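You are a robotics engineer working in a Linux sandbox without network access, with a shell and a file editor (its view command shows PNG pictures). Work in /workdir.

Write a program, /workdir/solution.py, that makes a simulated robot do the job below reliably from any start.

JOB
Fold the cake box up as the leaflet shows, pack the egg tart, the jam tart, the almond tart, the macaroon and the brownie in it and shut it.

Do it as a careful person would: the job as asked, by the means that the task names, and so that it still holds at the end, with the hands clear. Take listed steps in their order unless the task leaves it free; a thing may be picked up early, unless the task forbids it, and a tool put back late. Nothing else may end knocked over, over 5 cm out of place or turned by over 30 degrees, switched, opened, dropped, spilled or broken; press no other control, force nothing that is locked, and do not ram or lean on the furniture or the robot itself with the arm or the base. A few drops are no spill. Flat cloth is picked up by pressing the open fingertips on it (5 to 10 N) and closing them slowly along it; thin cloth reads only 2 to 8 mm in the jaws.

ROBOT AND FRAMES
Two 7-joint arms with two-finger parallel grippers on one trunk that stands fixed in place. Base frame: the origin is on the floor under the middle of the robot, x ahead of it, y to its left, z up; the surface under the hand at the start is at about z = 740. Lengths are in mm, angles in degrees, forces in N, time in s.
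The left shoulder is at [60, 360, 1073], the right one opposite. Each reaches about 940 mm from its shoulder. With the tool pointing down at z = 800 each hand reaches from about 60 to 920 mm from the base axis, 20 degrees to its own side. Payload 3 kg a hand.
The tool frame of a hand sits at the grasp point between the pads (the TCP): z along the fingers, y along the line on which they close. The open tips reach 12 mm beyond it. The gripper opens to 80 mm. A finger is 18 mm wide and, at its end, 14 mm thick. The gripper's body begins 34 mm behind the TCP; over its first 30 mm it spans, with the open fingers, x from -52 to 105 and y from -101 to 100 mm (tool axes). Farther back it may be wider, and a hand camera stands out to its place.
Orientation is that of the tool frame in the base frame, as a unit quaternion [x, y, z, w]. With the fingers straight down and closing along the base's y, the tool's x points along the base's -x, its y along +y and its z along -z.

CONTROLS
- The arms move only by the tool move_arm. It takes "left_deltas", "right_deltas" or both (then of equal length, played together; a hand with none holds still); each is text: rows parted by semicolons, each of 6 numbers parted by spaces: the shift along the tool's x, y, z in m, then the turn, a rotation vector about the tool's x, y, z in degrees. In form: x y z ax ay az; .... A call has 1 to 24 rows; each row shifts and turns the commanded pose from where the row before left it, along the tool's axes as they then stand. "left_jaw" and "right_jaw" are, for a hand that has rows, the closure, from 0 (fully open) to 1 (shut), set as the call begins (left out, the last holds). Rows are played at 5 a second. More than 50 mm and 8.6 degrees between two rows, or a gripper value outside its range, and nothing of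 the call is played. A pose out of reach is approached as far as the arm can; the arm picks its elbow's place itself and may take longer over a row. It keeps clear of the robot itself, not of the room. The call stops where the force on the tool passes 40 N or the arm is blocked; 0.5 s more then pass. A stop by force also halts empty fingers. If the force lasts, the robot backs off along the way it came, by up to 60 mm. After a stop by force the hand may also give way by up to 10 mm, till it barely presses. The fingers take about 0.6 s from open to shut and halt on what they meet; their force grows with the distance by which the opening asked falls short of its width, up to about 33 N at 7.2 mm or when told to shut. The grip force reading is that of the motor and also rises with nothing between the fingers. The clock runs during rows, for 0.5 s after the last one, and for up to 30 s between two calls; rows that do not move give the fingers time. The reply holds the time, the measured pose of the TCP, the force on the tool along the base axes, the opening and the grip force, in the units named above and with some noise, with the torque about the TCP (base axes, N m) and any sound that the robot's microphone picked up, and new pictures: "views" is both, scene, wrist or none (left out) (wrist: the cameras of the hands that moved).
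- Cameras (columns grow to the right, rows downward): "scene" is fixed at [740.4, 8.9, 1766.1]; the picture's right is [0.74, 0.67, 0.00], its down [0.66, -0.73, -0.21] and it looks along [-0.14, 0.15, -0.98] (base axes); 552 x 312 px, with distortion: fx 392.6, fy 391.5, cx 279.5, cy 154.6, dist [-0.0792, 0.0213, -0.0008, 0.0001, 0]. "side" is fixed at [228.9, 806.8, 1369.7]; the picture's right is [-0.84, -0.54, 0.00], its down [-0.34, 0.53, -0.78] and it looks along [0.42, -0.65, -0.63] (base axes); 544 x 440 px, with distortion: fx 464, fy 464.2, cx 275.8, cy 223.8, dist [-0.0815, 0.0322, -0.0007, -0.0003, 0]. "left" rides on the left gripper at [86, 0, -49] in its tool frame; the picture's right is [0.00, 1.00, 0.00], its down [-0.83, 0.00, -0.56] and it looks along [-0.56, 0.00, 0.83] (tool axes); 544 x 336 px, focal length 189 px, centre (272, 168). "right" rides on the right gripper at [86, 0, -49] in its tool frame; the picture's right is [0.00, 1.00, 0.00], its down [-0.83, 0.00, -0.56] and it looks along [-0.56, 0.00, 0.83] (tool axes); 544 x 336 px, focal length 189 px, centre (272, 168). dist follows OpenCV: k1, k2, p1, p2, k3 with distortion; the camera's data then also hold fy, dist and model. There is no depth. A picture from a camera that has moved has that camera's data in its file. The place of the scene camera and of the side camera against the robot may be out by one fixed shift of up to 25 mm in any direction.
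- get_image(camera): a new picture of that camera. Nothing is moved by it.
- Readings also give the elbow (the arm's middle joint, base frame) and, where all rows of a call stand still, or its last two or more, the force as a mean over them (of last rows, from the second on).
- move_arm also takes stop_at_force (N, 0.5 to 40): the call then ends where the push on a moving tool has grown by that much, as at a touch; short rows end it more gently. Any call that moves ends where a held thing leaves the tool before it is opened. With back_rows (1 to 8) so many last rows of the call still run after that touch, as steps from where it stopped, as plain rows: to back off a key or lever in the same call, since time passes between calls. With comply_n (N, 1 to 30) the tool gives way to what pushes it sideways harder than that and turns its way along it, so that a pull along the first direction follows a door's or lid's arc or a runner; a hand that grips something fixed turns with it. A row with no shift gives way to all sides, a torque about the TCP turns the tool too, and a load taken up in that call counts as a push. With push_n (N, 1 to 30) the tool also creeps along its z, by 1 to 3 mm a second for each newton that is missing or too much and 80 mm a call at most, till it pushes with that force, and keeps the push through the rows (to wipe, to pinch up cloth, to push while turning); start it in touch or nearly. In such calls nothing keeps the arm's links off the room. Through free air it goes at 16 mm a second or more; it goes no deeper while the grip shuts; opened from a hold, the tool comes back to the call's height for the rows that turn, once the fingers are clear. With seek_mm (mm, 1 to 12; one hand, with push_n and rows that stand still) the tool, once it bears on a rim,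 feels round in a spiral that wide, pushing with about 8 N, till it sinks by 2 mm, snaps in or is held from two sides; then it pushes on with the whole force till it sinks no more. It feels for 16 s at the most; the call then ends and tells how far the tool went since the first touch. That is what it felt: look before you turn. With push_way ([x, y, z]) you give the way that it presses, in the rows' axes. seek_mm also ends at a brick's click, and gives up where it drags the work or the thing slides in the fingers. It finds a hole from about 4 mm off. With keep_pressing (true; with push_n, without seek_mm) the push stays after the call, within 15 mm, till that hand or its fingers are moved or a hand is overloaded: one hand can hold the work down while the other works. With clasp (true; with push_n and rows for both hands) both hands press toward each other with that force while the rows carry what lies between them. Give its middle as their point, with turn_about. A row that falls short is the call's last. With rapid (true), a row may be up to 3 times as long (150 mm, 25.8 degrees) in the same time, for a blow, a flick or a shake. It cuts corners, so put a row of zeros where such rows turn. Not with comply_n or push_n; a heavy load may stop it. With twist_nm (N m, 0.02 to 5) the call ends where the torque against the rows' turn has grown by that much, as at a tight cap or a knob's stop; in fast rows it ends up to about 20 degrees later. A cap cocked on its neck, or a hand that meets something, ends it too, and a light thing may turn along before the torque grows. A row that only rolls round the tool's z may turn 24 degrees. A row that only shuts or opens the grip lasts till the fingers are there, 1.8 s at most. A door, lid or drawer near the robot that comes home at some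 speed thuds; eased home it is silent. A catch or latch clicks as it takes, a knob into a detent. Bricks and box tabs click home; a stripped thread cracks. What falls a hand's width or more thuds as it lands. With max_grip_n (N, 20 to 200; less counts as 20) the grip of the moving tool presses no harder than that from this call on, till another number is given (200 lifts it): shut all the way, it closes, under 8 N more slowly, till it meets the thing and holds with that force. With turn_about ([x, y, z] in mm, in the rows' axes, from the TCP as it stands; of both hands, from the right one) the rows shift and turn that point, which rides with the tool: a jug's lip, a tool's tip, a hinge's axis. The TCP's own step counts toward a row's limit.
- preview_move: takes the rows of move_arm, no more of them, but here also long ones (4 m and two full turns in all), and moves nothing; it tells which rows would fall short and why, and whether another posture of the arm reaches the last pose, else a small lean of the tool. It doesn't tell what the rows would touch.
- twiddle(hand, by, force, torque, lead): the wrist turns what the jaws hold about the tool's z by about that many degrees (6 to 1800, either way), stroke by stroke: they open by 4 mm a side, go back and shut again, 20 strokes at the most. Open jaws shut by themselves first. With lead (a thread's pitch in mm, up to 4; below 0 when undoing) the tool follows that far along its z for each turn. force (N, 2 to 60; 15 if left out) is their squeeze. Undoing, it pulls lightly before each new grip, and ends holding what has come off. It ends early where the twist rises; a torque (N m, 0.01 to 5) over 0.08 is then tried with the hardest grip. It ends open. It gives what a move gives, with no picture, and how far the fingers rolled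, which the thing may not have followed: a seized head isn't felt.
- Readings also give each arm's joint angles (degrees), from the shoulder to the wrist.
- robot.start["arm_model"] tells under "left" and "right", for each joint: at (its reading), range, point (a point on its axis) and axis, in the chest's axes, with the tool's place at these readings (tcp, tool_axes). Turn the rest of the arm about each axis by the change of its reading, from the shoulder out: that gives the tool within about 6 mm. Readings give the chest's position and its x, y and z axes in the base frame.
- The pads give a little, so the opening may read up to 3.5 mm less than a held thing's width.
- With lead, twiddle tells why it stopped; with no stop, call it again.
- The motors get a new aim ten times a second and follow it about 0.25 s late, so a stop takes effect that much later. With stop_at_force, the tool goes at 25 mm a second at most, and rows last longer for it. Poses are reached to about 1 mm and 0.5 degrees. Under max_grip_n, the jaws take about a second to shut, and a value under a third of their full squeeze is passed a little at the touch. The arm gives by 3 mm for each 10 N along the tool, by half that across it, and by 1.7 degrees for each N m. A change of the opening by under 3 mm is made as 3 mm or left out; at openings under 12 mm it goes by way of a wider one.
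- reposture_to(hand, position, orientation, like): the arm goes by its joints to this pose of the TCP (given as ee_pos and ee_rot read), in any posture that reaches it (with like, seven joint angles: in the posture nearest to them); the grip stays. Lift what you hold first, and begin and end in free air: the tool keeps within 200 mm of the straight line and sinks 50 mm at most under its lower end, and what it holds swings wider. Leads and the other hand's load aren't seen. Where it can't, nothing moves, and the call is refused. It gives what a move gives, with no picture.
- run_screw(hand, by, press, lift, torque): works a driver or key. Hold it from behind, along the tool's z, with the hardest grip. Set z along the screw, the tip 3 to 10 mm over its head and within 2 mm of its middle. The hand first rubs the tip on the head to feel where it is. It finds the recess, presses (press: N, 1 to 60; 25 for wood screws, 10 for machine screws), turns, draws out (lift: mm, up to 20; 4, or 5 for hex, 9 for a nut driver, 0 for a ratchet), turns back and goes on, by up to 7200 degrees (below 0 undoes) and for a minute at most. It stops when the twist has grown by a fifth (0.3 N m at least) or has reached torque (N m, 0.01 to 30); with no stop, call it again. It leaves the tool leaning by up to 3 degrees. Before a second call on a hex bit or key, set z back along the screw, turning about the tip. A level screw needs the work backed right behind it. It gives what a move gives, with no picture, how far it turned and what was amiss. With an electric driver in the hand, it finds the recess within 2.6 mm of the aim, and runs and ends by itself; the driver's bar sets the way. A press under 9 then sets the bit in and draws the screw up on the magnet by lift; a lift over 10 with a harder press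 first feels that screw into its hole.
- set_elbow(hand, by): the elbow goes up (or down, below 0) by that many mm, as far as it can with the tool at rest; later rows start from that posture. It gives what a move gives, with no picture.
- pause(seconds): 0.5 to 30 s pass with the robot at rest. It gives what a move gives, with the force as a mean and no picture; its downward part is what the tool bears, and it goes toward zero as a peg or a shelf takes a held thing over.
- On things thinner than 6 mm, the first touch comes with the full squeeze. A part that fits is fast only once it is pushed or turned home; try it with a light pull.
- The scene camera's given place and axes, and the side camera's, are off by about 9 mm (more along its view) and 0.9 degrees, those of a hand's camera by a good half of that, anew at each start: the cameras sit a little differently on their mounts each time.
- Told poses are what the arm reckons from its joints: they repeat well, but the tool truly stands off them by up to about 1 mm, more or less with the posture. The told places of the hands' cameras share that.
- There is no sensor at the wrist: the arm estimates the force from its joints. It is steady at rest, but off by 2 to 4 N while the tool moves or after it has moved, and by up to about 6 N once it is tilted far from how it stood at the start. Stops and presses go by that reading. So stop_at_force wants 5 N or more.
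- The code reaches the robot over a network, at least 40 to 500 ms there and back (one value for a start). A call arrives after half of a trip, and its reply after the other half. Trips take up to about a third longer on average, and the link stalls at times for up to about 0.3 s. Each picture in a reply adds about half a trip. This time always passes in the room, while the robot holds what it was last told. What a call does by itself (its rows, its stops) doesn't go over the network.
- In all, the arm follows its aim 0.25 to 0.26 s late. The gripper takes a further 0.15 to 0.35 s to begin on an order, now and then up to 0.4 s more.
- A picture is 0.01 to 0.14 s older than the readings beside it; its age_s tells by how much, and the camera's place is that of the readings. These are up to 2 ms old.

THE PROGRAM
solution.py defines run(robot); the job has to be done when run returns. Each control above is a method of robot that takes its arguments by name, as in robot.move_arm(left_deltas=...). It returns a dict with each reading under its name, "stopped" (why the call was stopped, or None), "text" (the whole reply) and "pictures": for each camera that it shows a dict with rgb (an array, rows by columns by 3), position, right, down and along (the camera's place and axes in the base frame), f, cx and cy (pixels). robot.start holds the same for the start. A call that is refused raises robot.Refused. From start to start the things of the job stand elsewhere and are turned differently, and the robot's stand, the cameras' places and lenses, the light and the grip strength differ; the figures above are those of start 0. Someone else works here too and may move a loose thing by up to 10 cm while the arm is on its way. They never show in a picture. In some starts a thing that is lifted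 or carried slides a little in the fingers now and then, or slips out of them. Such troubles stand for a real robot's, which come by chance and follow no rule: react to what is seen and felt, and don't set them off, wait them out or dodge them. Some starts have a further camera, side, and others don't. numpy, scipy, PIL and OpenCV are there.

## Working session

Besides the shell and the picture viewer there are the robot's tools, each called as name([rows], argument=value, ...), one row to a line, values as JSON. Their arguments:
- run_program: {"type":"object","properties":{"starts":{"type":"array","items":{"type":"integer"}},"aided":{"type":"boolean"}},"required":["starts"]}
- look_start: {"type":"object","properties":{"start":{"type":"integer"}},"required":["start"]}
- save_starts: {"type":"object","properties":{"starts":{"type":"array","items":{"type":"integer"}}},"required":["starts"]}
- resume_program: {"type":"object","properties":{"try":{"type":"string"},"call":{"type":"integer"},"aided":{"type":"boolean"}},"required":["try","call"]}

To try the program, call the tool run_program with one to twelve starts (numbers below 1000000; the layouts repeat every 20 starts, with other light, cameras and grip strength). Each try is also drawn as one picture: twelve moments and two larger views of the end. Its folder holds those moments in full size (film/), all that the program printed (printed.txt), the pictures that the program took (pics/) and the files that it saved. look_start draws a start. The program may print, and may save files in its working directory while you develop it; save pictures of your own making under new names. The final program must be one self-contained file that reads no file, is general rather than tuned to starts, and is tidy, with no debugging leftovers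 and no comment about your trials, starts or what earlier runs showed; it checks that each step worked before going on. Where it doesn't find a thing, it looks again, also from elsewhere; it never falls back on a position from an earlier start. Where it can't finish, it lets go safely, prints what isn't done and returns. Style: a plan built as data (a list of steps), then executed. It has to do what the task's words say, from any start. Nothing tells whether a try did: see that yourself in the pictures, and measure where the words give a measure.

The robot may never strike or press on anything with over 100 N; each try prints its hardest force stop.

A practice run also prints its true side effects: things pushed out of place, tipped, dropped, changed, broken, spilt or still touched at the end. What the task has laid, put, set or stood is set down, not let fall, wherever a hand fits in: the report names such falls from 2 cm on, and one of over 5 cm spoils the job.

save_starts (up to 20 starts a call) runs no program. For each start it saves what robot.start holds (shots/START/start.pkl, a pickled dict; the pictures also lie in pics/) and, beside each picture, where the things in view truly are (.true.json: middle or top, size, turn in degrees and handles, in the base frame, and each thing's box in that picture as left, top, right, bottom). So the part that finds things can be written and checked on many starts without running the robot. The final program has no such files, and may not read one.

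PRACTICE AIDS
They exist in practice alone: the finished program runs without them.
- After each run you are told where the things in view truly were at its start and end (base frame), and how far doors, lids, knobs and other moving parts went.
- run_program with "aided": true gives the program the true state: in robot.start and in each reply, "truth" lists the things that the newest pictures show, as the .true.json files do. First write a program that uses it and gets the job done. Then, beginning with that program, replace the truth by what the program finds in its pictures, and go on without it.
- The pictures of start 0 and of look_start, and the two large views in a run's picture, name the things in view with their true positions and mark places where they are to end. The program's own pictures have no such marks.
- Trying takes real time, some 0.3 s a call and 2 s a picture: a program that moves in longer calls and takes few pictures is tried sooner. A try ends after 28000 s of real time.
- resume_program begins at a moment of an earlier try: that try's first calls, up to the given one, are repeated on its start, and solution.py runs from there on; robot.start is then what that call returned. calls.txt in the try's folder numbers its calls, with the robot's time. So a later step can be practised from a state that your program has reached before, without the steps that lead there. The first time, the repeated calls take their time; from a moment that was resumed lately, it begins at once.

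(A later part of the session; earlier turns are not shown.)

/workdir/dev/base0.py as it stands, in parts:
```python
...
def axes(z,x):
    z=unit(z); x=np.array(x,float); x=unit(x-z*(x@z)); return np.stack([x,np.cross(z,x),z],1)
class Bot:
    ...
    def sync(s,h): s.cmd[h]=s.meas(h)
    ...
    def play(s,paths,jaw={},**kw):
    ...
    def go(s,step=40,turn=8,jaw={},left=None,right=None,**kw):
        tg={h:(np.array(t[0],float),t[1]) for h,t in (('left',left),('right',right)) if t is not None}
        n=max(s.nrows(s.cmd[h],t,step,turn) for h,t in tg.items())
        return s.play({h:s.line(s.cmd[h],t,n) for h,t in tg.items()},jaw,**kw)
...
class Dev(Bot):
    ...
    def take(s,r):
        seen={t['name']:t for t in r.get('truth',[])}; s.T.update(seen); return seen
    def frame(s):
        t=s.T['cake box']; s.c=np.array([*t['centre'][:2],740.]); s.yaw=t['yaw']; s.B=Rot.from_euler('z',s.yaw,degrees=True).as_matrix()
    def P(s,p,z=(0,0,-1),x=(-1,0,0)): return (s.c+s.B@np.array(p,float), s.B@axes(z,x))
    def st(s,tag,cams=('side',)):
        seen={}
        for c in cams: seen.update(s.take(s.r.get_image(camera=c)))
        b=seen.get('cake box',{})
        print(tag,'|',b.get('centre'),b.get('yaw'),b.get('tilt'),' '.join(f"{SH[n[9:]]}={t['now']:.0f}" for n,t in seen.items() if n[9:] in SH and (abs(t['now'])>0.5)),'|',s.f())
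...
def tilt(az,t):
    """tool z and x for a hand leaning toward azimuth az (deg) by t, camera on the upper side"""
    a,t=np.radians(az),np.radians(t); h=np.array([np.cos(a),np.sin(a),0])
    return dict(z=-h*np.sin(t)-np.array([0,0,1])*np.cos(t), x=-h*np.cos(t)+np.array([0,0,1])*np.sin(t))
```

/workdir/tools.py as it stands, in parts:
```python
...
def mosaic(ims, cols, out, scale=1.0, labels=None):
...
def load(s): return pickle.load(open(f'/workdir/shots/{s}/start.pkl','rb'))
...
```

resume_program(try="runs/009_start10", call=52, aided=true)

```text
start 10: the program ran to its end; ended at 198 s after 70 calls; force stops 3, the hardest at 48 N; side effects: tart box left side is still touched; picture: runs/010_start10/film.png
truly, at the start (base frame, mm): cake box middle [660.0, 58.0, 741.0], turned 0.0 degrees; egg tart middle [615.0, -188.0, 761.0], turned -90.0 degrees; cake box inside top [660.0, 60.0, 743.0], turned 0.0 degrees; jam tart middle [615.0, -272.0, 761.0], turned -86.0 degrees; almond tart middle [700.0, -188.0, 761.0], turned -82.0 degrees; macaroon middle [700.0, -272.0, 762.0], turned -78.0 degrees; brownie middle [785.0, -230.0, 761.0], turned -74.0 degrees; brown pastry board middle [700.0, -230.0, 745.0], turned -90.0 degrees; cake box back wall middle [661.0, 174.0, 741.0], turned to -0.0 degrees (shut 90.0, open 0.0); cake box left back ear middle [551.0, 175.0, 741.0], turned to 0.0 degrees (shut 90.0, open 0.0); cake box lid middle [662.0, 285.0, 741.0], turned to 0.0 degrees (shut 90.0, open 0.0); cake box right back ear middle [772.0, 173.0, 741.0], turned to 0.0 degrees (shut 90.0, open 0.0); cake box left lid wing middle [561.0, 289.0, 741.0], turned to 0.0 degrees (shut 90.0, open 0.0); red napkin middle [668.0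, -627.0, 768.0], its own corners [[647.0, -597.0, 741.0], [666.0, -751.0, 741.0], [764.0, -563.0, 767.0], [682.0, -478.0, 749.0]], 21% lying open; cake box left side middle [550.0, 59.0, 741.0], turned to 0.0 degrees (shut 90.0, open 0.0); cake box right lid wing middle [763.0, 287.0, 741.0], turned to 0.0 degrees (shut 90.0, open 0.0)
truly, at the end (base frame, mm): cake box middle [566.0, 82.0, 742.0], turned -6.0 degrees; egg tart middle [615.0, -188.0, 761.0], turned -90.0 degrees; cake box inside top [567.0, 83.0, 743.0], turned -6.0 degrees; jam tart middle [615.0, -272.0, 761.0], turned -86.0 degrees; almond tart middle [700.0, -188.0, 761.0], turned -82.0 degrees; macaroon middle [700.0, -272.0, 762.0], turned -78.0 degrees; brownie middle [785.0, -230.0, 761.0], turned -74.0 degrees; cake box left side middle [457.0, 93.0, 749.0], turned to 17.3 degrees (shut 90.0, open 0.0); cake box right side middle [677.0, 70.0, 742.0], turned to 1.3 degrees (shut 90.0, open 0.0); cake box front wall middle [555.0, -34.0, 742.0], turned to 0.1 degrees (shut 90.0, open 0.0); cake box right front ear middle [664.0, -47.0, 742.0], turned to 0.0 degrees (shut 90.0, open 0.0); cake box left front ear middle [446.0, -24.0, 749.0], turned to -0.0 degrees (shut 90.0, open 0.0); cake box wall top middle [552.0, -61.0, 742.0], turned to -0.0 degrees (shut 90.0, open 0.0); cake box left back ear middle [469.0, 207.0, 749.0], turned to 0.0 degrees (shut 90.0, open 0.0); cake box inner wall middle [549.0, -88.0, 742.0], turned to -0.0 degrees (shut 90.0, open 0.0); cake box back wall middle [578.0, 197.0, 741.0], turned to -0.0 degrees (shut 90.0, open 0.0)
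truly, parts that move: cake box back wall turns from 90 (shut) to 0 (open) degrees: -0 at the start, -0 to 0.9 on the way, -0 at the end; cake box left back ear turns from 90 (shut) to 0 (open) degrees: 0 at the start, 0 to 0 on the way, 0 at the end; cake box lid turns from 90 (shut) to 0 (open) degrees: 0 at the start, 0 to 0 on the way, -0 at the end; cake box right back ear turns from 90 (shut) to 0 (open) degrees: 0 at the start, 0 to 0 on the way, 0 at the end; cake box left lid wing turns from 90 (shut) to 0 (open) degrees: 0 at the start, 0 to 0 on the way, 0 at the end; cake box left side turns from 90 (shut) to 0 (open) degrees: 0 at the start, 0 to 47.1 on the way, 17.3 at the end; cake box right lid wing turns from 90 (shut) to 0 (open) degrees: 0 at the start, 0 to 0 on the way, 0 at the end; cake box right side turns from 90 (shut) to 0 (open) degrees: 0 at the start, 0 to 2.7 on the way, 1.3 at the end
  0.1   30.8] F[-2.9 -0.8 -2.2] r[  9.  -20.4  18.6] F[4.6 0.5 1.2]
rel | [587.0, 87.0, 741.0] 0.0 0 LS=24 RS=1 |  l[-137.1   -0.2   18.1] F[-0.9 -1.5  0.7] r[  8.4 -20.3  18.1] F[3.2 1.  0.6]
to60 | [591.0, 87.0, 743.0] 0.0 1 LS=45 RS=1 |  l[-117.7   -0.3   36.6] F[-5.3 -0.5 -0.9] r[  9.8 -20.5  18.8] F[5.  1.8 1.2]
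rel | [590.0, 87.0, 741.0] 0.0 0 LS=24 RS=1 |  l[-137.7    0.3   18.2] F[ 0.2 -1.9  0.6] r[  8.4 -20.4  18. ] F[2.4 0.9 0.3]
to75 | [598.0, 87.0, 744.0] 0.0 1 LS=43 RS=1 |  l[-111.9   -0.9   39.7] F[-10.1  -0.2  -2.7] r[ 11.3 -21.5  20.3] F[11.6  0.8  2.5]
rel | [596.0, 88.0, 741.0] -1.0 0 LS=23 RS=1 |  l[-136.9   -0.3   30.4] F[-0.6 -0.9  1.6] r[  8.3 -20.3  18. ] F[4.  1.  2.2]
to90 | [596.0, 88.0, 742.0] -1.0 0 LS=23 RS=1 |  l[-104.4   -1.6   42. ] F[-16.7  -1.3  -4. ] r[ 12.2 -22.7  20.6] F[16.6  0.7  2.5]
rel | [596.0, 88.0, 741.0] -1.0 0 LS=23 RS=1 |  l[-136.9   -0.1   30.8] F[-0.3 -0.8 -0.6] r[  8.1 -20.4  18. ] F[ 2.6 -0.6  3.4]
to105 | [598.0, 88.0, 742.0] 0.0 0 LS=23 RS=1 |  l[-95.   -3.9  42.1] F[-25.4   0.5  -0.7] r[ 15.1 -26.2  20.9] F[26.7  0.4 -0.3]
rel | [597.0, 90.0, 741.0] 0.0 0 LS=23 RS=1 |  l[-136.7    0.1   30.9] F[ 0.2 -1.6  1.5] r[  8.2 -20.6  17.9] F[2.3 0.  3.9]
to120 | [597.0, 90.0, 742.0] 0.0 0 LS=23 RS=1 |  l[-83.8  -7.   42.8] F[-36.    1.7   0.3] r[ 23.  -29.   21.8] F[35.3 -3.1 -0.7]
rel | [596.0, 93.0, 741.0] -1.0 0 LS=23 RS=1 |  l[-136.3    0.2   31.6] F[ 0.5 -1.3  0.3] r[  8.2 -20.4  18.2] F[ 1.6 -0.2  3.7]
STOP stopped in row 24 (left hand): the force on the tool passed its limit at 43 N (the readings are from after the stop) (hand on the other arm); the commanded pose is now the measured one
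to135 | [600.0, 92.0, 742.0] 0.0 0 LS=23 RS=1 |  l[-80.9  -7.2  43.4] F[-0.9 -1.2  1.4] r[ 26.  -29.6  22. ] F[ 2.6 -0.3 -0.5]
rel | [600.0, 92.0, 742.0] 0.0 0 LS=23 RS=1 |  l[-138.9   -0.1   29.4] F[-0.4 -0.7  0.6] r[ 26.  -29.5  22.1] F[ 1.8  0.  -0.1]
STOP stopped in row 3 (right hand): the force on the tool passed its limit at 40 N (the readings are from after the stop) (hand on the other arm); the commanded pose is now the measured one
to150 | [600.0, 92.0, 742.0] 0.0 0 LS=23 RS=1 |  l[-61.7  -5.8  35.2] F[-1.  -2.4  0.6] r[ 38.  -40.4  27. ] F[ 1.1  1.  -0.5]
rel | [566.0, 82.0, 741.0] -6.0 0 LS=17 RS=1 |  l[-139.8   -2.5   31.6] F[-0.7 -2.5  1. ] r[ 38.  -40.5  27. ] F[ 1.2  0.9 -0.7]
later | [566.0, 82.0, 742.0] -6.0 0 LS=17 RS=1 |  l[-139.8   -2.5   31.6] F[-0.4 -2.5  1.1] r[ 38.  -40.5  27. ] F[ 1.2  0.8 -0.5]
```

```bash
cd /workdir; head -5 runs/010_start10/printed.txt | cut -c1-170; ls runs/010_start10/film; python3 -c "
from tools import *
f=sorted(glob.glob('runs/010_start10/pics/*side.png'))
print(len(f))
mosaic([cv2.imread(f[i])[40:400,60:520] for i in (1,3,9,13)],2,'tmp/a.png',scale=1.6)
"
```

```text
begin | [578.0, 86.0, 741.0] 0.0 0 LS=23 RS=1 |  l[-141.3   -0.5   30.1] F[ 0.4 -2.4  0.5] r[ 40.2 -20.3  17.8] F[ 6.1  2.9 15.2]
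STOP stopped in row 6 (right hand): the force on the tool passed its limit at 48 N (the readings are from after the stop); the commanded pose is now the measured one
out | [578.0, 86.0, 741.0] 0.0 0 LS=23 RS=1 |  l[-157.4   -0.1   18. ] F[-0.2 -1.9  0.1] r[  8.5 -20.4  18.1] F[2.7 0.5 1.1]
to45 | [587.0, 87.0, 742.0] 0.0 0 LS=41 RS=1 |  l[-123.     0.1   30.8] F[-2.9 -0.8 -2.2] r[  9.  -20.4  18.6] F[4.6 0.5 1.2]
rel | [587.0, 87.0, 741.0] 0.0 0 LS=24 RS=1 |  l[-137.1   -0.2   18.1] F[-0.9 -1.5  0.7] r[  8.4 -20.3  18.1] F[3.2 1.  0.6]
00_0s.png
01_14s.png
02_33s.png
03_45s.png
04_56s.png
05_75s.png
06_87s.png
07_103s.png
08_118s.png
09_133s.png
10_167s.png
11_198s.png
21
```

View /workdir/tmp/a.png

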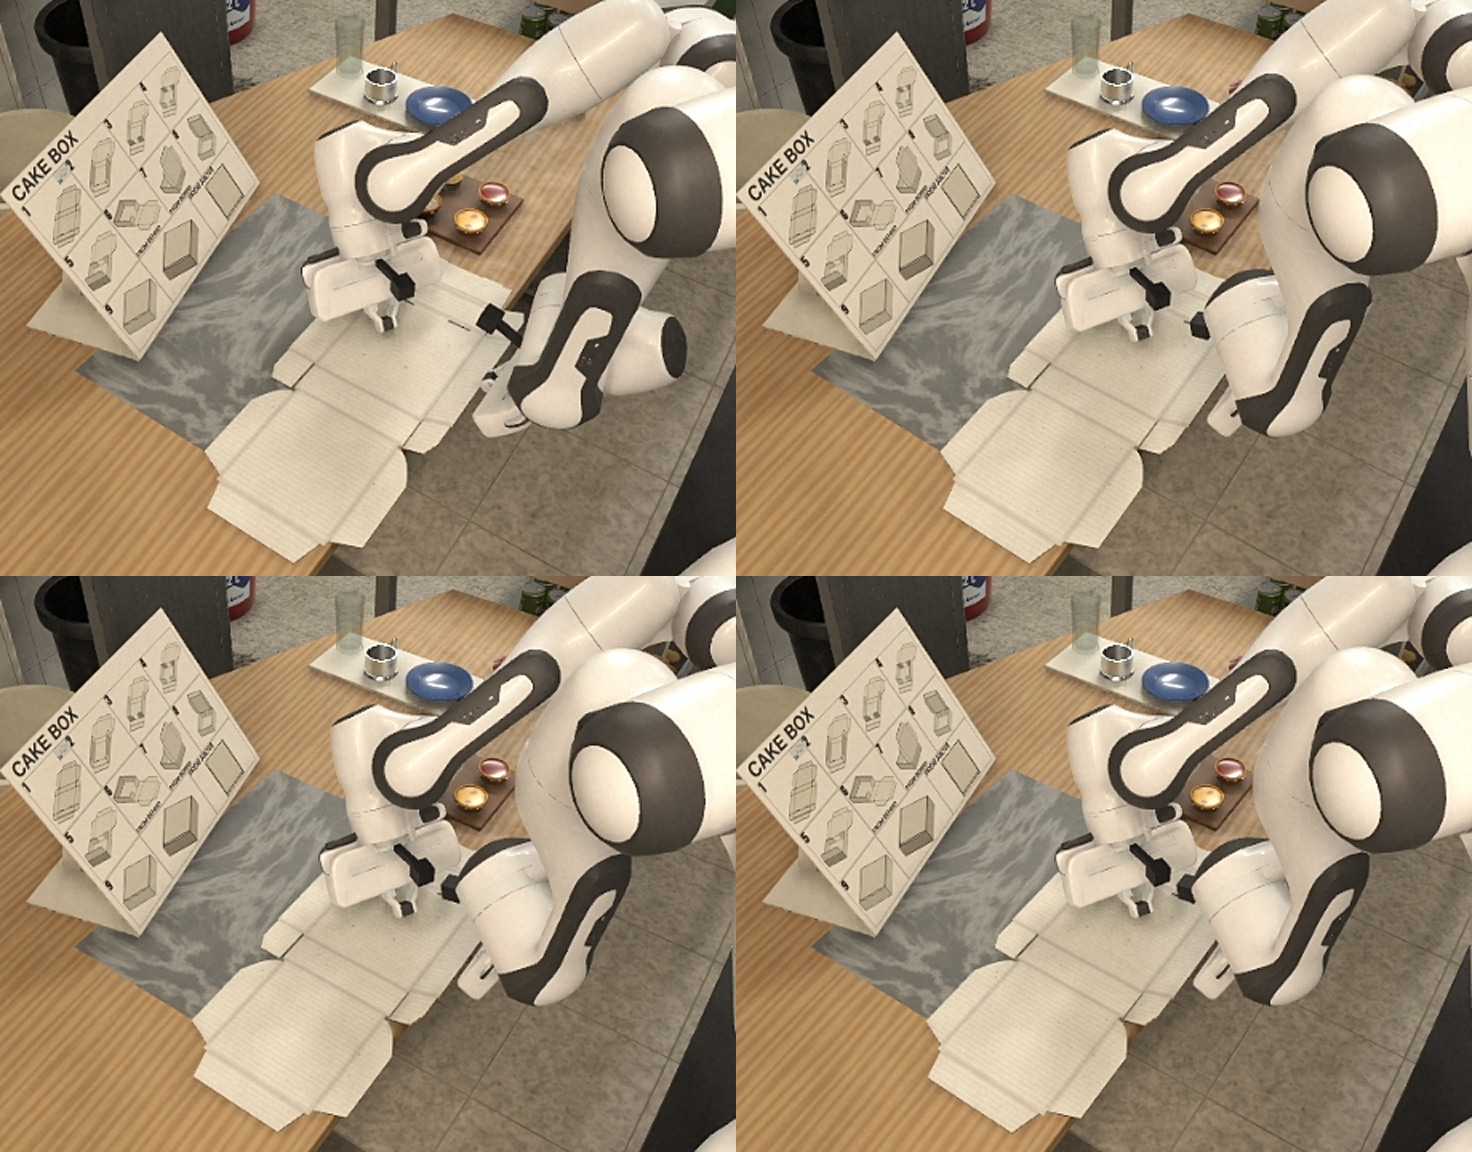

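```bash
cd /workdir
cat > dev/e8.py <<'E'
def run(robot):
    b=Dev(robot); b.frame()
    H=tilt(-70,30)
    b.go(left=b.P((-160,70,100)),right=b.P((0,-60,120),**H),jaw={'right':1,'left':1})
    b.go(left=b.P((-160,70,100),x=(0,1,0)))
    b.go(right=b.P((0,-60,20),**H))
    for z in (15,13,11,9,7):
        b.go(right=b.P((0,-60,z),**H),step=1); print(z,b.f()); b.last=robot.pause(seconds=1); print('   ',b.f())
    b.go(left=b.P((-160,70,100)))
    y=60
    def ang(): return b.T['cake box left side']['now']
    def lift(pre,A,rel=True):
        b.frame()
        b.go(left=b.P((-148,y,20)))
        b.go(left=b.P((-148,y,12.2)),step=5)
        def arc(a,pre): a=np.radians(a); return b.P((-86.5-9-(48-pre)*np.cos(a),y,12.4+(48-pre*0.5)*np.sin(a)))
        b.go(left=arc(0,pre),step=2); b.st('edge')
        for a in A:
            b.go(left=arc(a,pre),step=2); b.st(f'arc{a}')
        if rel:
            b.go(left=arc(0,-4),step=2); b.st('rel')
    lift(10,(4,8))
    lift(10,(8,12,16))
    lift(10,(10,20,30))
E
cat dev/base0.py dev/e8.py > solution.py
```

```text
(no output)
```

run_program(starts=[10], aided=true)

```text
start 10: the program ran to its end; ended at 68 s after 48 calls; force stops 0; side effects: tart box is still touched; picture: runs/011_start10/film.png
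truly, at the start (base frame, mm): cake box middle [660.0, 58.0, 741.0], turned 0.0 degrees; egg tart middle [615.0, -188.0, 761.0], turned -90.0 degrees; cake box inside top [660.0, 60.0, 743.0], turned 0.0 degrees; jam tart middle [615.0, -272.0, 761.0], turned -86.0 degrees; almond tart middle [700.0, -188.0, 761.0], turned -82.0 degrees; macaroon middle [700.0, -272.0, 762.0], turned -78.0 degrees; brownie middle [785.0, -230.0, 761.0], turned -74.0 degrees; brown pastry board middle [700.0, -230.0, 745.0], turned -90.0 degrees; cake box back wall middle [661.0, 174.0, 741.0], turned to -0.0 degrees (shut 90.0, open 0.0); cake box left back ear middle [551.0, 175.0, 741.0], turned to 0.0 degrees (shut 90.0, open 0.0); cake box lid middle [662.0, 285.0, 741.0], turned to 0.0 degrees (shut 90.0, open 0.0); cake box right back ear middle [772.0, 173.0, 741.0], turned to 0.0 degrees (shut 90.0, open 0.0); cake box left lid wing middle [561.0, 289.0, 741.0], turned to 0.0 degrees (shut 90.0, open 0.0); red napkin middle [668.0, -627.0, 768.0], its own corners [[647.0, -597.0, 741.0], [666.0, -751.0, 741.0], [764.0, -563.0, 767.0], [682.0, -478.0, 749.0]], 21% lying open; cake box left side middle [550.0, 59.0, 741.0], turned to 0.0 degrees (shut 90.0, open 0.0); cake box right lid wing middle [763.0, 287.0, 741.0], turned to 0.0 degrees (shut 90.0, open 0.0)
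truly, at the end (base frame, mm): cake box middle [673.0, 56.0, 741.0], turned -5.0 degrees; egg tart middle [615.0, -188.0, 761.0], turned -90.0 degrees; cake box inside top [673.0, 58.0, 743.0], turned -5.0 degrees; jam tart middle [615.0, -272.0, 761.0], turned -86.0 degrees; almond tart middle [700.0, -188.0, 761.0], turned -82.0 degrees; macaroon middle [700.0, -272.0, 762.0], turned -78.0 degrees; brownie middle [785.0, -230.0, 761.0], turned -74.0 degrees; cake box front wall middle [662.0, -59.0, 742.0], turned to 0.0 degrees (shut 90.0, open 0.0); cake box left side middle [563.0, 67.0, 741.0], turned to -0.0 degrees (shut 90.0, open 0.0); cake box left back ear middle [574.0, 181.0, 742.0], turned to 0.0 degrees (shut 90.0, open 0.0); cake box wall top middle [660.0, -86.0, 742.0], turned to -0.0 degrees (shut 90.0, open 0.0); cake box inner wall middle [657.0, -113.0, 742.0], turned to -0.0 degrees (shut 90.0, open 0.0); cake box left front ear middle [552.0, -50.0, 742.0], turned to 0.0 degrees (shut 90.0, open 0.0); cake box right front ear middle [772.0, -71.0, 742.0], turned to 0.0 degrees (shut 90.0, open 0.0); cake box right side middle [784.0, 46.0, 742.0], turned to 0.0 degrees (shut 90.0, open 0.0); cake box back wall middle [684.0, 172.0, 742.0], turned to 0.0 degrees (shut 90.0, open 0.0)
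truly, parts that move: cake box back wall turns from 90 (shut) to 0 (open) degrees: -0 at the start, -0 to -0 on the way, 0 at the end; cake box left back ear turns from 90 (shut) to 0 (open) degrees: 0 at the start, 0 to 0 on the way, 0 at the end; cake box lid turns from 90 (shut) to 0 (open) degrees: 0 at the start, 0 to 0 on the way, 0 at the end; cake box right back ear turns from 90 (shut) to 0 (open) degrees: 0 at the start, 0 to 0 on the way, 0 at the end; cake box left lid wing turns from 90 (shut) to 0 (open) degrees: 0 at the start, 0 to 0 on the way, 0 at the end; cake box left side turns from 90 (shut) to 0 (open) degrees: 0 at the start, 0 to 7.3 on the way, -0 at the end; cake box right lid wing turns from 90 (shut) to 0 (open) degrees: 0 at the start, 0 to 0 on the way, 0 at the end; cake box front wall turns from 90 (shut) to 0 (open) degrees: -0 at the start, -0 to -0 on the way, 0 at the end
5.7]
     l[-160.5   69.3  100.2] F[-1.2  0.   0.4] r[  0.  -60.   17.8] F[-0.3  0.   5.7]
13  l[-160.6   69.3  100.2] F[-1.  -0.1  0.5] r[  0.1 -59.9  17.7] F[-0.4 -1.2  9.4]
     l[-160.6   69.3  100.2] F[-1.1  0.1  0.6] r[  0.1 -59.9  17.7] F[-0.4 -1.   9.4]
11  l[-160.7   69.3  100.3] F[-1.1  0.   0.4] r[  0.2 -59.9  17.6] F[-2.4 -1.9 13.7]
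     l[-160.7   69.3  100.3] F[-1.3  0.2  0.3] r[  0.2 -59.9  17.6] F[-2.4 -1.8 14. ]
9  l[-160.8   69.3  100.4] F[-1.   0.   0.3] r[  0.2 -59.9  17.6] F[-4.3 -2.9 18. ]
     l[-160.8   69.3  100.4] F[-1.2 -0.1  0.2] r[  0.2 -59.9  17.6] F[-4.2 -2.7 18.2]
7  l[-160.9   69.3  100.4] F[-1.   0.2  0.3] r[  0.3 -59.9  17.5] F[-6.2 -3.4 22.2]
     l[-160.9   69.3  100.4] F[-1.1 -0.1  0.6] r[  0.3 -59.8  17.5] F[-5.8 -3.4 22.4]
edge | [664.0, 59.0, 741.0] -1.0 0  |  l[-137.9   60.8   12.3] F[-10.    1.6   1.3] r[  2.9 -59.8  17.6] F[ 0.5 -1.1 20. ]
arc4 | [665.0, 59.0, 741.0] -1.0 0 LS=2 |  l[-136.6   61.    14. ] F[-5.6  1.6 -3. ] r[  3.4 -59.9  17.5] F[ 1.8 -0.8 19.7]
arc8 | [665.0, 58.0, 741.0] -2.0 0 LS=1 |  l[-133.8   60.1   18.8] F[ 0.3 -0.3 -0.4] r[  3.4 -60.1  17.6] F[ 1.8 -0.7 19.8]
rel | [665.0, 59.0, 741.0] -2.0 0 LS=1 |  l[-148.3   60.1   12.6] F[-0.7 -1.4 -0.3] r[  3.4 -60.   17.5] F[ 1.7 -0.8 20.2]
edge | [668.0, 57.0, 741.0] -3.0 0  |  l[-139.    61.    12.4] F[-12.3   3.5   3.7] r[  1.8 -62.   17.6] F[ 6.1 -1.2 17.9]
arc8 | [669.0, 57.0, 741.0] -3.0 0 LS=1 |  l[-134.3   59.9   18.9] F[-1.3 -0.8 -0.9] r[  2.2 -62.1  17.6] F[ 6.2 -1.1 18.1]
arc12 | [669.0, 57.0, 741.0] -3.0 0 LS=1 |  l[-133.7   60.    21.6] F[-0.4 -1.  -0.6] r[  2.2 -62.1  17.6] F[ 5.7 -1.1 18.8]
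arc16 | [669.0, 57.0, 741.0] -3.0 0 LS=1 |  l[-133.1   59.5   23.9] F[-1.2  0.4 -1.5] r[  2.2 -62.1  17.6] F[ 5.9 -1.3 18.5]
rel | [669.0, 57.0, 741.0] -3.0 0 LS=1 |  l[-148.2   59.4   12.2] F[ 1.  -0.3  0.7] r[  2.1 -62.   17.5] F[ 4.2 -1.5 18.9]
edge | [671.0, 57.0, 741.0] -4.0 0 LS=1 |  l[-139.5   60.8   12.4] F[-14.7   1.8   5.8] r[ -0.1 -60.6  17.6] F[ 7.2 -1.4 16.5]
arc10 | [673.0, 56.0, 741.0] -5.0 0 LS=7 |  l[-137.2   61.7   17.8] F[-6.9  2.1 -2.8] r[  0.3 -60.8  17.6] F[ 7.5 -2.3 16.9]
arc20 | [673.0, 56.0, 741.0] -5.0 0  |  l[-132.5   60.    27.1] F[ 0.4  0.4 -0.7] r[  0.4 -60.7  17.6] F[ 7.9 -1.9 17. ]
arc30 | [673.0, 56.0, 741.0] -5.0 0  |  l[-129.3   59.6   34.4] F[-0.5 -0.9 -1. ] r[  0.4 -60.7  17.6] F[ 7.7 -1.7 17.3]
rel | [673.0, 56.0, 741.0] -5.0 0  |  l[-148.9   59.3   12.9] F[-0.3 -0.7  0.6] r[  0.3 -60.6  17.6] F[ 7.1 -1.7 17.3]
```

```bash
cd /workdir
cat > kin.py <<'E'
import numpy as np
from scipy.spatial.transform import Rotation as Rot
from scipy.spatial import cKDTree
from tools import load
AM=load(0)['arm_model']
DH=[(0,333,0),(0,0,-90),(0,316,90),(82.5,0,90),(-82.5,384,-90),(0,0,90),(88,0,90)]
def toq(h,r):
    r=np.array(r,float); s=-1 if h=='left' else 1
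    return np.radians([s*r[0],r[1],s*r[2],-r[3],s*r[4],180-r[5],s*r[6]+45])
def frames(h,r):
    T=np.eye(4); T[:3,3]=[60,360 if h=='left' else -360,740]; out=[]
    for (a,d,al),q in zip(DH,toq(h,r)):
        ca,sa,c,s=np.cos(np.radians(al)),np.sin(np.radians(al)),np.cos(q),np.sin(q)
        T=T@np.array([[c,-s,0,a],[s*ca,c*ca,-sa,-d*sa],[s*sa,c*sa,ca,d*ca],[0,0,0,1]]); out.append(T)
    c,s=np.cos(np.radians(135)),np.sin(np.radians(135))
    out.append(T@np.array([[c,-s,0,0],[s,c,0,0],[0,0,1,207],[0,0,0,1]])); return out
LO,HI=np.array(AM['left']['range']).T
def ik(h,r,p,R,it=12):
    r=np.array(r,float); s=-1 if h=='left' else 1; sg=np.array([s,1,s,-1,s,-1,s])
    for _ in range(it):
        F=frames(h,r); T=F[-1]
        e=np.r_[(p-T[:3,3])/300,Rot.from_matrix(R@T[:3,:3].T).as_rotvec()]
        if np.abs(e).max()<3e-4: break
        J=np.array([np.r_[np.cross(f[:3,2],T[:3,3]-f[:3,3])/300,f[:3,2]]*g for f,g in zip(F,sg)]).T
        free=np.ones(7)
        for _ in range(3):
            Jf=J*free; d=np.degrees(Jf.T@np.linalg.solve(Jf@Jf.T+1e-3*np.eye(6),e))
            bad=((r+d<LO)|(r+d>HI))&(free>0)
            if not bad.any(): break
            free[bad]=0
        r=np.clip(r+d*min(1,10/max(np.abs(d).max(),1e-9)),LO,HI)
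    T=frames(h,r)[-1]
    return r,np.linalg.norm(p-T[:3,3]),np.degrees(Rot.from_matrix(R@T[:3,:3].T).magnitude())
def boxpts(lo,hi,st=9):
    g=[np.linspace(a,b,max(2,int(np.ceil((b-a)/st))+1)) for a,b in zip(lo,hi)]
    P=np.stack(np.meshgrid(*g),-1).reshape(-1,3); m=((P==np.array(lo,float))|(P==np.array(hi,float))).any(1); return P[m]
def cyl(a,b,r0,r1=None,st=12,cap=True):
    a,b=np.array(a,float),np.array(b,float); r1=r1 or r0; L=np.linalg.norm(b-a); z=(b-a)/L
    x=np.cross(z,[.3,.5,.81]); x/=np.linalg.norm(x); y=np.cross(z,x); P=[]
    def ring(c,r): t=np.linspace(0,2*np.pi,max(4,int(6.28*r/st)),endpoint=False); P.append(c+r*(np.outer(np.cos(t),x)+np.outer(np.sin(t),y)))
    for u in np.linspace(0,1,int(L/st)+2): ring(a+(b-a)*u,r0+(r1-r0)*u)
    for c,r in ((a,r0),(b,r1)):
        for q in np.arange(1,r,st): ring(c,q)
    return np.vstack(P)
PARTS={'l2':(1,cyl((0,0,-60),(0,0,130),60)),'l3':(2,np.vstack([cyl((0,0,-316),(0,0,-60),60),cyl((82,-55,0),(82,110,0),58)])),
 'l4':(3,np.vstack([cyl((0,0,-55),(0,0,110),58),cyl((-82,30,0),(-82,124,0),56)])),
 'l5':(4,np.vstack([cyl((0,0,-264),(0,0,-200),56),cyl((0,10,-200),(0,85,-60),52,38),cyl((0,40,0),(0,125,0),50)])),
 'l6':(5,np.vstack([cyl((0,0,-44),(0,0,56),48),cyl((88,-51,0),(88,82,0),45),cyl((0,10,0),(88,20,0),48)])),
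 'l7':(7,np.vstack([cyl((0,0,-155),(0,0,-100),45),boxpts((-30,0,-148),(30,88,-105))])),
 'hand':(7,np.vstack([boxpts((-21,-102,-60),(21,102,-34)),boxpts((-32,-102,-100),(32,102,-60))])),
 'cam':(7,np.vstack([boxpts((68,-16,-66),(105,16,-32)),cyl((30,0,-100),(86,0,-49),9)]))}
def cloud(h,r,op=0):
    F=frames(h,r); C={n:P@F[k][:3,:3].T+F[k][:3,3] for n,(k,P) in PARTS.items()}
    f=np.vstack([boxpts((-9,op/2,-6),(9,op/2+14,12.2),5),boxpts((-10.5,op/2+4,-34),(10.5,op/2+26,-18),7)]); f=np.vstack([f,f*[1,-1,1]])
    C['fing']=f@F[7][:3,:3].T+F[7][:3,3]; return C
def clearance(A,B):
    na=sum([[n]*len(p) for n,p in A.items()],[]); nb=sum([[n]*len(p) for n,p in B.items()],[])
    d,j=cKDTree(np.vstack(list(B.values()))).query(np.vstack(list(A.values())),distance_upper_bound=120); i=d.argmin()
    return (round(d[i]),na[i],nb[j[i]]) if np.isfinite(d[i]) else (120,'','')
def floor(A):
    n=min((k for k in A if k!='fing'),key=lambda k:A[k][:,2].min()); return round(A[n][:,2].min()-740),n
def reach(h,p,R,r=None,n=15):
    from scipy.spatial.transform import Slerp
    r=np.array(AM[h]['at'] if r is None else r,float); T=frames(h,r)[-1]; sl=Slerp([0,1],Rot.from_matrix([T[:3,:3],R]))
    for k in range(1,n+1): r,e,a=ik(h,r,T[:3,3]+(np.array(p)-T[:3,3])*k/n,sl(k/n).as_matrix())
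    return r,e,a
if __name__=='__main__':
    np.set_printoptions(precision=1,suppress=True)
    for h in AM: T=frames(h,AM[h]['at'])[-1]; print(T[:3,3],np.array(AM[h]['tcp'])+[0,0,1073],T[:3,:3].T.round(2).tolist())
    print(reach('left',[639.8,59.7,900],np.diag([-1.,1,-1])),[21.5, 29.7, 6.5, 103.2, -4.5, 47.5, 30.3])
    print(frames('left',[-34.3, 31.9, 39.3, 115.4, -152.2, 32.7, -38.9])[-1][:3,3],[741.5, 320.3, 926.0])
    print(frames('right',[18.6, 68.2, 12.5, 59.4, 27.0, 59.7, 69.3])[-1][:3,3])
E
python3 kin.py
cat > tmp/k.py <<'E'
import sys; sys.path.insert(0,'/workdir')
from kin import *
exec(open('dev/base0.py').read())
c=np.array([660,58,740.])
def P(p,z=(0,0,-1),x=(-1,0,0)): return c+p,axes(z,x)
def t(tag,L,R,op=(0,0),rl=None):
    a,e,_=reach('left',*L,r=rl); b,e2,_=reach('right',*R); A=cloud('left',a,op[0]);B=cloud('right',b,op[1])
    print(tag,round(e),round(e2),clearance(A,B),floor(A),floor(B),a,b)
print(reach('right',c+[41,53-58,22],axes(**tilt(-60,35)))[0])
for hx in (0,20,40):
  for az,tl in ((-90,40),(-60,35),(-45,35)):
    for lx in (-140,-60):
        t((hx,az,lx),P((lx,0,20),x=(1,0,0.0001)) if 0 else P((lx,0,20)),P((hx,0,17),**tilt(az,tl)))
E
python3 tmp/k.py
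```

```text
[618.6 304.2 981.1] [618.6 304.2 981.2] [[-1.0, 0.0, -0.0], [0.0, 1.0, 0.0], [0.0, 0.0, -1.0]]
[ 585.7 -270.5  979.4] [ 585.7 -270.5  979.4] [[-1.0, 0.0, 0.0], [0.0, 1.0, -0.0], [-0.0, -0.0, -1.0]]
(array([ 21.5,  29.6,   6.5, 103.3,  -4.4,  47.3,  30.1]), np.float64(0.0009979905943762566), np.float64(0.0001622503260358039)) [21.5, 29.7, 6.5, 103.2, -4.5, 47.5, 30.3]
[741.6 320.6 925.9] [741.5, 320.3, 926.0]
[700.4  52.4 765.1]
[18.7 69.1 12.6 58.1 26.8 60.3 68.7]
(0, -90, -140) 0 0 (3, 'l6', 'l5') (52, 'cam') (30, 'hand') [ 27.8  33.3   4.7 124.7  -6.9  22.1  38.2] [16.3 56.1 18.7 89.  49.9 27.1 71.2]
(0, -90, -60) 0 0 (1, 'l6', 'l5') (52, 'cam') (30, 'hand') [ 25.   40.7   4.1 109.6  -5.4  29.9  32.8] [16.3 56.1 18.7 89.  49.9 27.1 71.2]
(0, -60, -140) 0 0 (20, 'l6', 'l5') (52, 'cam') (33, 'hand') [ 27.8  33.3   4.7 124.7  -6.9  22.1  38.2] [18.5 61.7 13.8 73.5 29.2 52.4 66. ]
(0, -60, -60) 0 0 (1, 'l6', 'l5') (52, 'cam') (33, 'hand') [ 25.   40.7   4.1 109.6  -5.4  29.9  32.8] [18.5 61.7 13.8 73.5 29.2 52.4 66. ]
(0, -45, -140) 0 0 (31, 'l6', 'l5') (52, 'cam') (33, 'hand') [ 27.8  33.3   4.7 124.7  -6.9  22.1  38.2] [19.4 67.7 13.5 60.7 22.3 66.2 59.3]
(0, -45, -60) 0 0 (1, 'hand', 'cam') (52, 'cam') (33, 'hand') [ 25.   40.7   4.1 109.6  -5.4  29.9  32.8] [19.4 67.7 13.5 60.7 22.3 66.2 59.3]
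(20, -90, -140) 0 0 (17, 'l6', 'l5') (52, 'cam') (30, 'hand') [ 27.8  33.3   4.7 124.7  -6.9  22.1  38.2] [16.9 58.4 17.3 84.1 47.6 29.6 73.7]
(20, -90, -60) 0 0 (1, 'hand', 'hand') (52, 'cam') (30, 'hand') [ 25.   40.7   4.1 109.6  -5.4  29.9  32.8] [16.9 58.4 17.3 84.1 47.6 29.6 73.7]
(20, -60, -140) 0 0 (37, 'l6', 'l5') (52, 'cam') (33, 'hand') [ 27.8  33.3   4.7 124.7  -6.9  22.1  38.2] [18.8 65.5 13.2 66.1 27.9 56.  67.4]
(20, -60, -60) 0 0 (1, 'hand', 'hand') (52, 'cam') (33, 'hand') [ 25.   40.7   4.1 109.6  -5.4  29.9  32.8] [18.8 65.5 13.2 66.1 27.9 56.  67.4]
(20, -45, -140) 0 0 (44, 'l6', 'l5') (52, 'cam') (33, 'hand') [ 27.8  33.3   4.7 124.7  -6.9  22.1  38.2] [20.  73.7 13.2 49.3 21.2 71.5 60.9]
(20, -45, -60) 0 0 (1, 'hand', 'hand') (52, 'cam') (33, 'hand') [ 25.   40.7   4.1 109.6  -5.4  29.9  32.8] [20.  73.7 13.2 49.3 21.2 71.5 60.9]
(40, -90, -140) 0 0 (31, 'l6', 'l5') (52, 'cam') (30, 'hand') [ 27.8  33.3   4.7 124.7  -6.9  22.1  38.2] [17.4 61.  15.9 78.7 45.4 32.3 76.1]
(40, -90, -60) 0 0 (2, 'hand', 'hand') (52, 'cam') (30, 'hand') [ 25.   40.7   4.1 109.6  -5.4  29.9  32.8] [17.4 61.  15.9 78.7 45.4 32.3 76.1]
(40, -60, -140) 0 0 (49, 'l6', 'l5') (52, 'cam') (33, 'hand') [ 27.8  33.3   4.7 124.7  -6.9  22.1  38.2] [19.1 70.2 12.7 56.9 26.6 60.3 69.1]
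(40, -60, -60) 0 0 (2, 'hand', 'hand') (52, 'cam') (33, 'hand') [ 25.   40.7   4.1 109.6  -5.4  29.9  32.8] [19.1 70.2 12.7 56.9 26.6 60.3 69.1]
(40, -45, -140) 0 3 (54, 'l6', 'l5') (52, 'cam') (33, 'hand') [ 27.8  33.3   4.7 124.7  -6.9  22.1  38.2] [19.9 84.  17.7 30.5 15.  79.4 64.3]
(40, -45, -60) 0 3 (2, 'l6', 'l5') (52, 'cam') (33, 'hand') [ 25.   40.7   4.1 109.6  -5.4  29.9  32.8] [19.9 84.  17.7 30.5 15.  79.4 64.3]
```

```bash
cd /workdir; cat > tmp/k.py <<'E'
import sys; sys.path.insert(0,'/workdir')
from kin import *
exec(open('dev/base0.py').read())
c=np.array([578,86,740.])
def P(p,z=(0,0,-1),x=(-1,0,0)): return c+p,axes(z,x)
def t(tag,L,R,op=(0,0),rl=None):
    a,e,_=reach('left',*L,r=rl); b,e2,_=reach('right',*R); A=cloud('left',a,op[0]);B=cloud('right',b,op[1])
    print(tag,round(e),round(e2),clearance(A,B),floor(A),floor(B),a,b)
for hx in (0,40):
  for az,tl in ((-90,45),(-70,45)):
    for lx in (-140,-50):
        t((hx,az,lx),P((lx,75,30)),P((hx,-80,17),**tilt(az,tl)))
E
python3 tmp/k.py
cat > dev/e7.py <<'E'
def run(robot):
    b=Dev(robot); b.last=robot.pause(seconds=0.5); b.sync('left'); b.sync('right'); b.take(robot.get_image(camera='side')); b.frame(); b.st('begin')
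    b.cmd['right']=b.P((40,-20,8),**tilt(-30,35)); b.cmd['right'][0][:2]=(574+40,86-20)
    H=tilt(-90,45)
    b.go(left=b.P((-170,75,80)),right=b.P((40,-20,60),**tilt(-30,35)))
    b.go(right=b.P((0,-80,50),**H)); b.go(right=b.P((0,-80,20),**H),step=10); b.go(right=b.P((0,-80,8),**H),step=2)
    def at(x,z): return b.P((x-9,75,z+12.2))
    def f(tag): b.st(tag)
    b.go(left=at(-145,30)); b.go(left=at(-145,5)); f('out')
    def arc(a): 
        t=np.radians(a); r=32; return at(-86.5-r*np.cos(t)-1.5*np.sin(t),1.5+r*np.sin(t)-1.5*np.cos(t))
    b.go(left=at(-131,5),step=4); b.play({'left':[at(-127,10),at(-123,16),at(-117,21),at(-110,24),at(-103,24)]}); f('a')
    for a in (75,90,105,120,135,150):
        if a<=90: P=[at(x,24) for x in np.arange(-110,-88-48*np.cos(np.radians(a))+.1,2)]
        else: P=[at(x,24) for x in np.arange(-110,-92,4)]+[at(-88,28)]+[arc(t) for t in np.arange(95,a+1,5)]
        b.play({'left':P}); f(f'to{a}')
        b.play({'left':P[::-2]+[at(-125,24)]}); f('rel')
    robot.pause(seconds=20); f('later')
E
cat dev/base0.py dev/e7.py > solution.py
```

```text
(0, -90, -140) 0 0 (65, 'hand', 'hand') (62, 'cam') (26, 'hand') [ 22.7  20.7   3.6 148.9  -7.   10.6  32.9] [  6.6  46.6  26.3 109.7  71.8  23.4  45.6]
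(0, -90, -50) 0 0 (2, 'hand', 'cam') (62, 'cam') (26, 'hand') [ 19.2  27.7   3.2 133.7  -4.6  18.7  26.4] [  6.6  46.6  26.3 109.7  71.8  23.4  45.6]
(0, -70, -140) 0 0 (76, 'hand', 'cam') (62, 'cam') (26, 'hand') [ 22.7  20.7   3.6 148.9  -7.   10.6  32.9] [  9.2  48.   20.  103.9  51.6  39.9  49.1]
(0, -70, -50) 0 0 (5, 'hand', 'cam') (62, 'cam') (26, 'hand') [ 19.2  27.7   3.2 133.7  -4.6  18.7  26.4] [  9.2  48.   20.  103.9  51.6  39.9  49.1]
(40, -90, -140) 0 0 (85, 'hand', 'hand') (62, 'cam') (26, 'hand') [ 22.7  20.7   3.6 148.9  -7.   10.6  32.9] [  7.7  49.7  23.5 102.9  64.8  26.4  52.2]
(40, -90, -50) 0 0 (42, 'hand', 'cam') (62, 'cam') (26, 'hand') [ 19.2  27.7   3.2 133.7  -4.6  18.7  26.4] [  7.7  49.7  23.5 102.9  64.8  26.4  52.2]
(40, -70, -140) 0 0 (116, 'hand', 'cam') (62, 'cam') (26, 'hand') [ 22.7  20.7   3.6 148.9  -7.   10.6  32.9] [ 9.6 52.2 18.2 95.3 47.4 43.9 53.1]
(40, -70, -50) 0 0 (27, 'hand', 'cam') (62, 'cam') (26, 'hand') [ 19.2  27.7   3.2 133.7  -4.6  18.7  26.4] [ 9.6 52.2 18.2 95.3 47.4 43.9 53.1]
```

```bash
cd /workdir; sed -i 's/b.P((0,-80,/b.P((45,-80,/g' dev/e7.py; cat dev/base0.py dev/e7.py > solution.py
```

```text
(no output)
```

resume_program(try="runs/009_start10", call=52, aided=true)

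```text
start 10: the program ran to its end; ended at 156 s after 39 calls; force stops 0; side effects: tart box is still touched; picture: runs/012_start10/film.png
truly, at the start (base frame, mm): cake box middle [660.0, 58.0, 741.0], turned 0.0 degrees; egg tart middle [615.0, -188.0, 761.0], turned -90.0 degrees; cake box inside top [660.0, 60.0, 743.0], turned 0.0 degrees; jam tart middle [615.0, -272.0, 761.0], turned -86.0 degrees; almond tart middle [700.0, -188.0, 761.0], turned -82.0 degrees; macaroon middle [700.0, -272.0, 762.0], turned -78.0 degrees; brownie middle [785.0, -230.0, 761.0], turned -74.0 degrees; brown pastry board middle [700.0, -230.0, 745.0], turned -90.0 degrees; cake box back wall middle [661.0, 174.0, 741.0], turned to -0.0 degrees (shut 90.0, open 0.0); cake box left back ear middle [551.0, 175.0, 741.0], turned to 0.0 degrees (shut 90.0, open 0.0); cake box lid middle [662.0, 285.0, 741.0], turned to 0.0 degrees (shut 90.0, open 0.0); cake box right back ear middle [772.0, 173.0, 741.0], turned to 0.0 degrees (shut 90.0, open 0.0); cake box left lid wing middle [561.0, 289.0, 741.0], turned to 0.0 degrees (shut 90.0, open 0.0); red napkin middle [668.0, -627.0, 768.0], its own corners [[647.0, -597.0, 741.0], [666.0, -751.0, 741.0], [764.0, -563.0, 767.0], [682.0, -478.0, 749.0]], 21% lying open; cake box left side middle [550.0, 59.0, 741.0], turned to 0.0 degrees (shut 90.0, open 0.0); cake box right lid wing middle [763.0, 287.0, 741.0], turned to 0.0 degrees (shut 90.0, open 0.0)
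truly, at the end (base frame, mm): cake box middle [585.0, 85.0, 741.0], turned -3.0 degrees; egg tart middle [615.0, -188.0, 761.0], turned -90.0 degrees; cake box inside top [585.0, 87.0, 743.0], turned -3.0 degrees; jam tart middle [615.0, -272.0, 761.0], turned -86.0 degrees; almond tart middle [700.0, -188.0, 761.0], turned -82.0 degrees; macaroon middle [700.0, -272.0, 762.0], turned -78.0 degrees; brownie middle [785.0, -230.0, 761.0], turned -74.0 degrees; cake box front wall middle [579.0, -30.0, 742.0], turned to 0.4 degrees (shut 90.0, open 0.0); cake box left back ear middle [483.0, 206.0, 750.0], turned to 0.0 degrees (shut 90.0, open 0.0); cake box right front ear middle [689.0, -38.0, 742.0], turned to 0.0 degrees (shut 90.0, open 0.0); cake box wall top middle [578.0, -58.0, 742.0], turned to -0.0 degrees (shut 90.0, open 0.0); cake box left side middle [476.0, 91.0, 750.0], turned to 21.0 degrees (shut 90.0, open 0.0); cake box inner wall middle [576.0, -84.0, 742.0], turned to -0.0 degrees (shut 90.0, open 0.0); cake box right side middle [696.0, 79.0, 742.0], turned to 1.3 degrees (shut 90.0, open 0.0); cake box left front ear middle [470.0, -26.0, 750.0], turned to -0.0 degrees (shut 90.0, open 0.0); cake box back wall middle [591.0, 201.0, 742.0], turned to -0.0 degrees (shut 90.0, open 0.0)
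truly, parts that move: cake box back wall turns from 90 (shut) to 0 (open) degrees: -0 at the start, -0 to -0 on the way, -0 at the end; cake box left back ear turns from 90 (shut) to 0 (open) degrees: 0 at the start, 0 to 0 on the way, 0 at the end; cake box lid turns from 90 (shut) to 0 (open) degrees: 0 at the start, 0 to 0 on the way, 0 at the end; cake box right back ear turns from 90 (shut) to 0 (open) degrees: 0 at the start, 0 to 0 on the way, 0 at the end; cake box left lid wing turns from 90 (shut) to 0 (open) degrees: 0 at the start, 0 to 0 on the way, 0 at the end; cake box left side turns from 90 (shut) to 0 (open) degrees: 0 at the start, 0 to 52.4 on the way, 21 at the end; cake box right lid wing turns from 90 (shut) to 0 (open) degrees: 0 at the start, 0 to 0 on the way, 0 at the end; cake box right side turns from 90 (shut) to 0 (open) degrees: 1.4 at the start, 1.3 to 1.4 on the way, 1.3 at the end
begin | [578.0, 86.0, 741.0] 0.0 0 LS=23 RS=1 |  l[-141.3   -0.5   30.1] F[ 0.4 -2.4  0.5] r[ 40.2 -20.3  17.8] F[ 6.1  2.9 15.2]
out | [576.0, 85.0, 741.0] 0.0 0 LS=23 RS=1 |  l[-154.7   74.9   16.6] F[-0.6 -0.2  0.1] r[ 44.2 -80.4  17.7] F[-6.8 -2.2 20.5]
a | [585.0, 85.0, 741.0] -3.0 0 LS=52 RS=1 |  l[-115.1   77.9   36.2] F[-7.2  5.1  3. ] r[ 47.9 -83.   17.5] F[ 0.7 -3.9 18. ]
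to75 | [586.0, 85.0, 741.0] -3.0 0 LS=50 RS=1 |  l[-115.    77.    37.3] F[-11.5   3.8   4.8] r[ 48.1 -82.9  17.5] F[ 1.7 -3.5 16.8]
rel | [586.0, 85.0, 741.0] -3.0 0 LS=26 RS=1 |  l[-134.4   75.    36.2] F[ 1.1 -1.  -0.4] r[ 48.2 -82.9  17.5] F[ 1.7 -3.4 17. ]
to90 | [586.0, 85.0, 741.0] -3.0 0 LS=24 RS=1 |  l[-102.8   76.2   34. ] F[-0.4 -1.7 -0.8] r[ 48.2 -82.9  17.5] F[ 1.3 -3.2 17.3]
rel | [586.0, 85.0, 741.0] -3.0 0 LS=23 RS=1 |  l[-140.5   76.3   34.6] F[ 0.6 -0.4 -1.1] r[ 48.1 -82.8  17.5] F[ 1.2 -3.  17. ]
to105 | [586.0, 85.0, 741.0] -3.0 0 LS=23 RS=1 |  l[-99.   76.9  42.5] F[ 0.  -0.9  1. ] r[ 48.1 -82.8  17.5] F[ 2.2 -2.9 17.4]
rel | [586.0, 85.0, 741.0] -3.0 0 LS=22 RS=1 |  l[-144.3   76.3   32.9] F[ 0.2 -0.4  0.8] r[ 48.1 -82.7  17.5] F[ 2.4 -2.7 16.8]
to120 | [586.0, 85.0, 741.0] -3.0 0 LS=21 RS=1 |  l[-91.9  77.5  39.3] F[-0.5 -0.3 -0.4] r[ 48.  -82.7  17.5] F[ 2.1 -2.6 17.3]
rel | [586.0, 85.0, 741.0] -3.0 0 LS=21 RS=1 |  l[-144.6   76.6   32.2] F[ 0.8 -0.9 -1.1] r[ 48.  -82.6  17.5] F[ 1.8 -2.6 17.2]
to135 | [586.0, 85.0, 741.0] -3.0 0 LS=21 RS=1 |  l[-85.8  77.7  34.3] F[-0.5 -1.3  0.3] r[ 47.9 -82.6  17.5] F[ 2.1 -2.5 17. ]
rel | [586.0, 85.0, 741.0] -3.0 0 LS=21 RS=1 |  l[-144.    77.5   32.1] F[-0.4 -0.3  0. ] r[ 47.9 -82.6  17.5] F[ 2.  -2.4 16.9]
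to150 | [585.0, 85.0, 741.0] -3.0 0 LS=21 RS=1 |  l[-80.2  77.4  27.4] F[-0.5 -0.2  0.2] r[ 47.8 -82.5  17.5] F[ 1.9 -2.5 17.1]
rel | [585.0, 85.0, 741.0] -3.0 0 LS=21 RS=1 |  l[-144.5   76.7   32.4] F[ 0.4 -0.1  0.8] r[ 47.8 -82.5  17.5] F[ 2.  -2.4 17.6]
later | [585.0, 85.0, 741.0] -3.0 0 LS=21 RS=1 |  l[-144.5   76.7   32.4] F[ 0.4 -0.1  0.8] r[ 47.8 -82.5  17.5] F[ 2.  -2.4 17.6]
```

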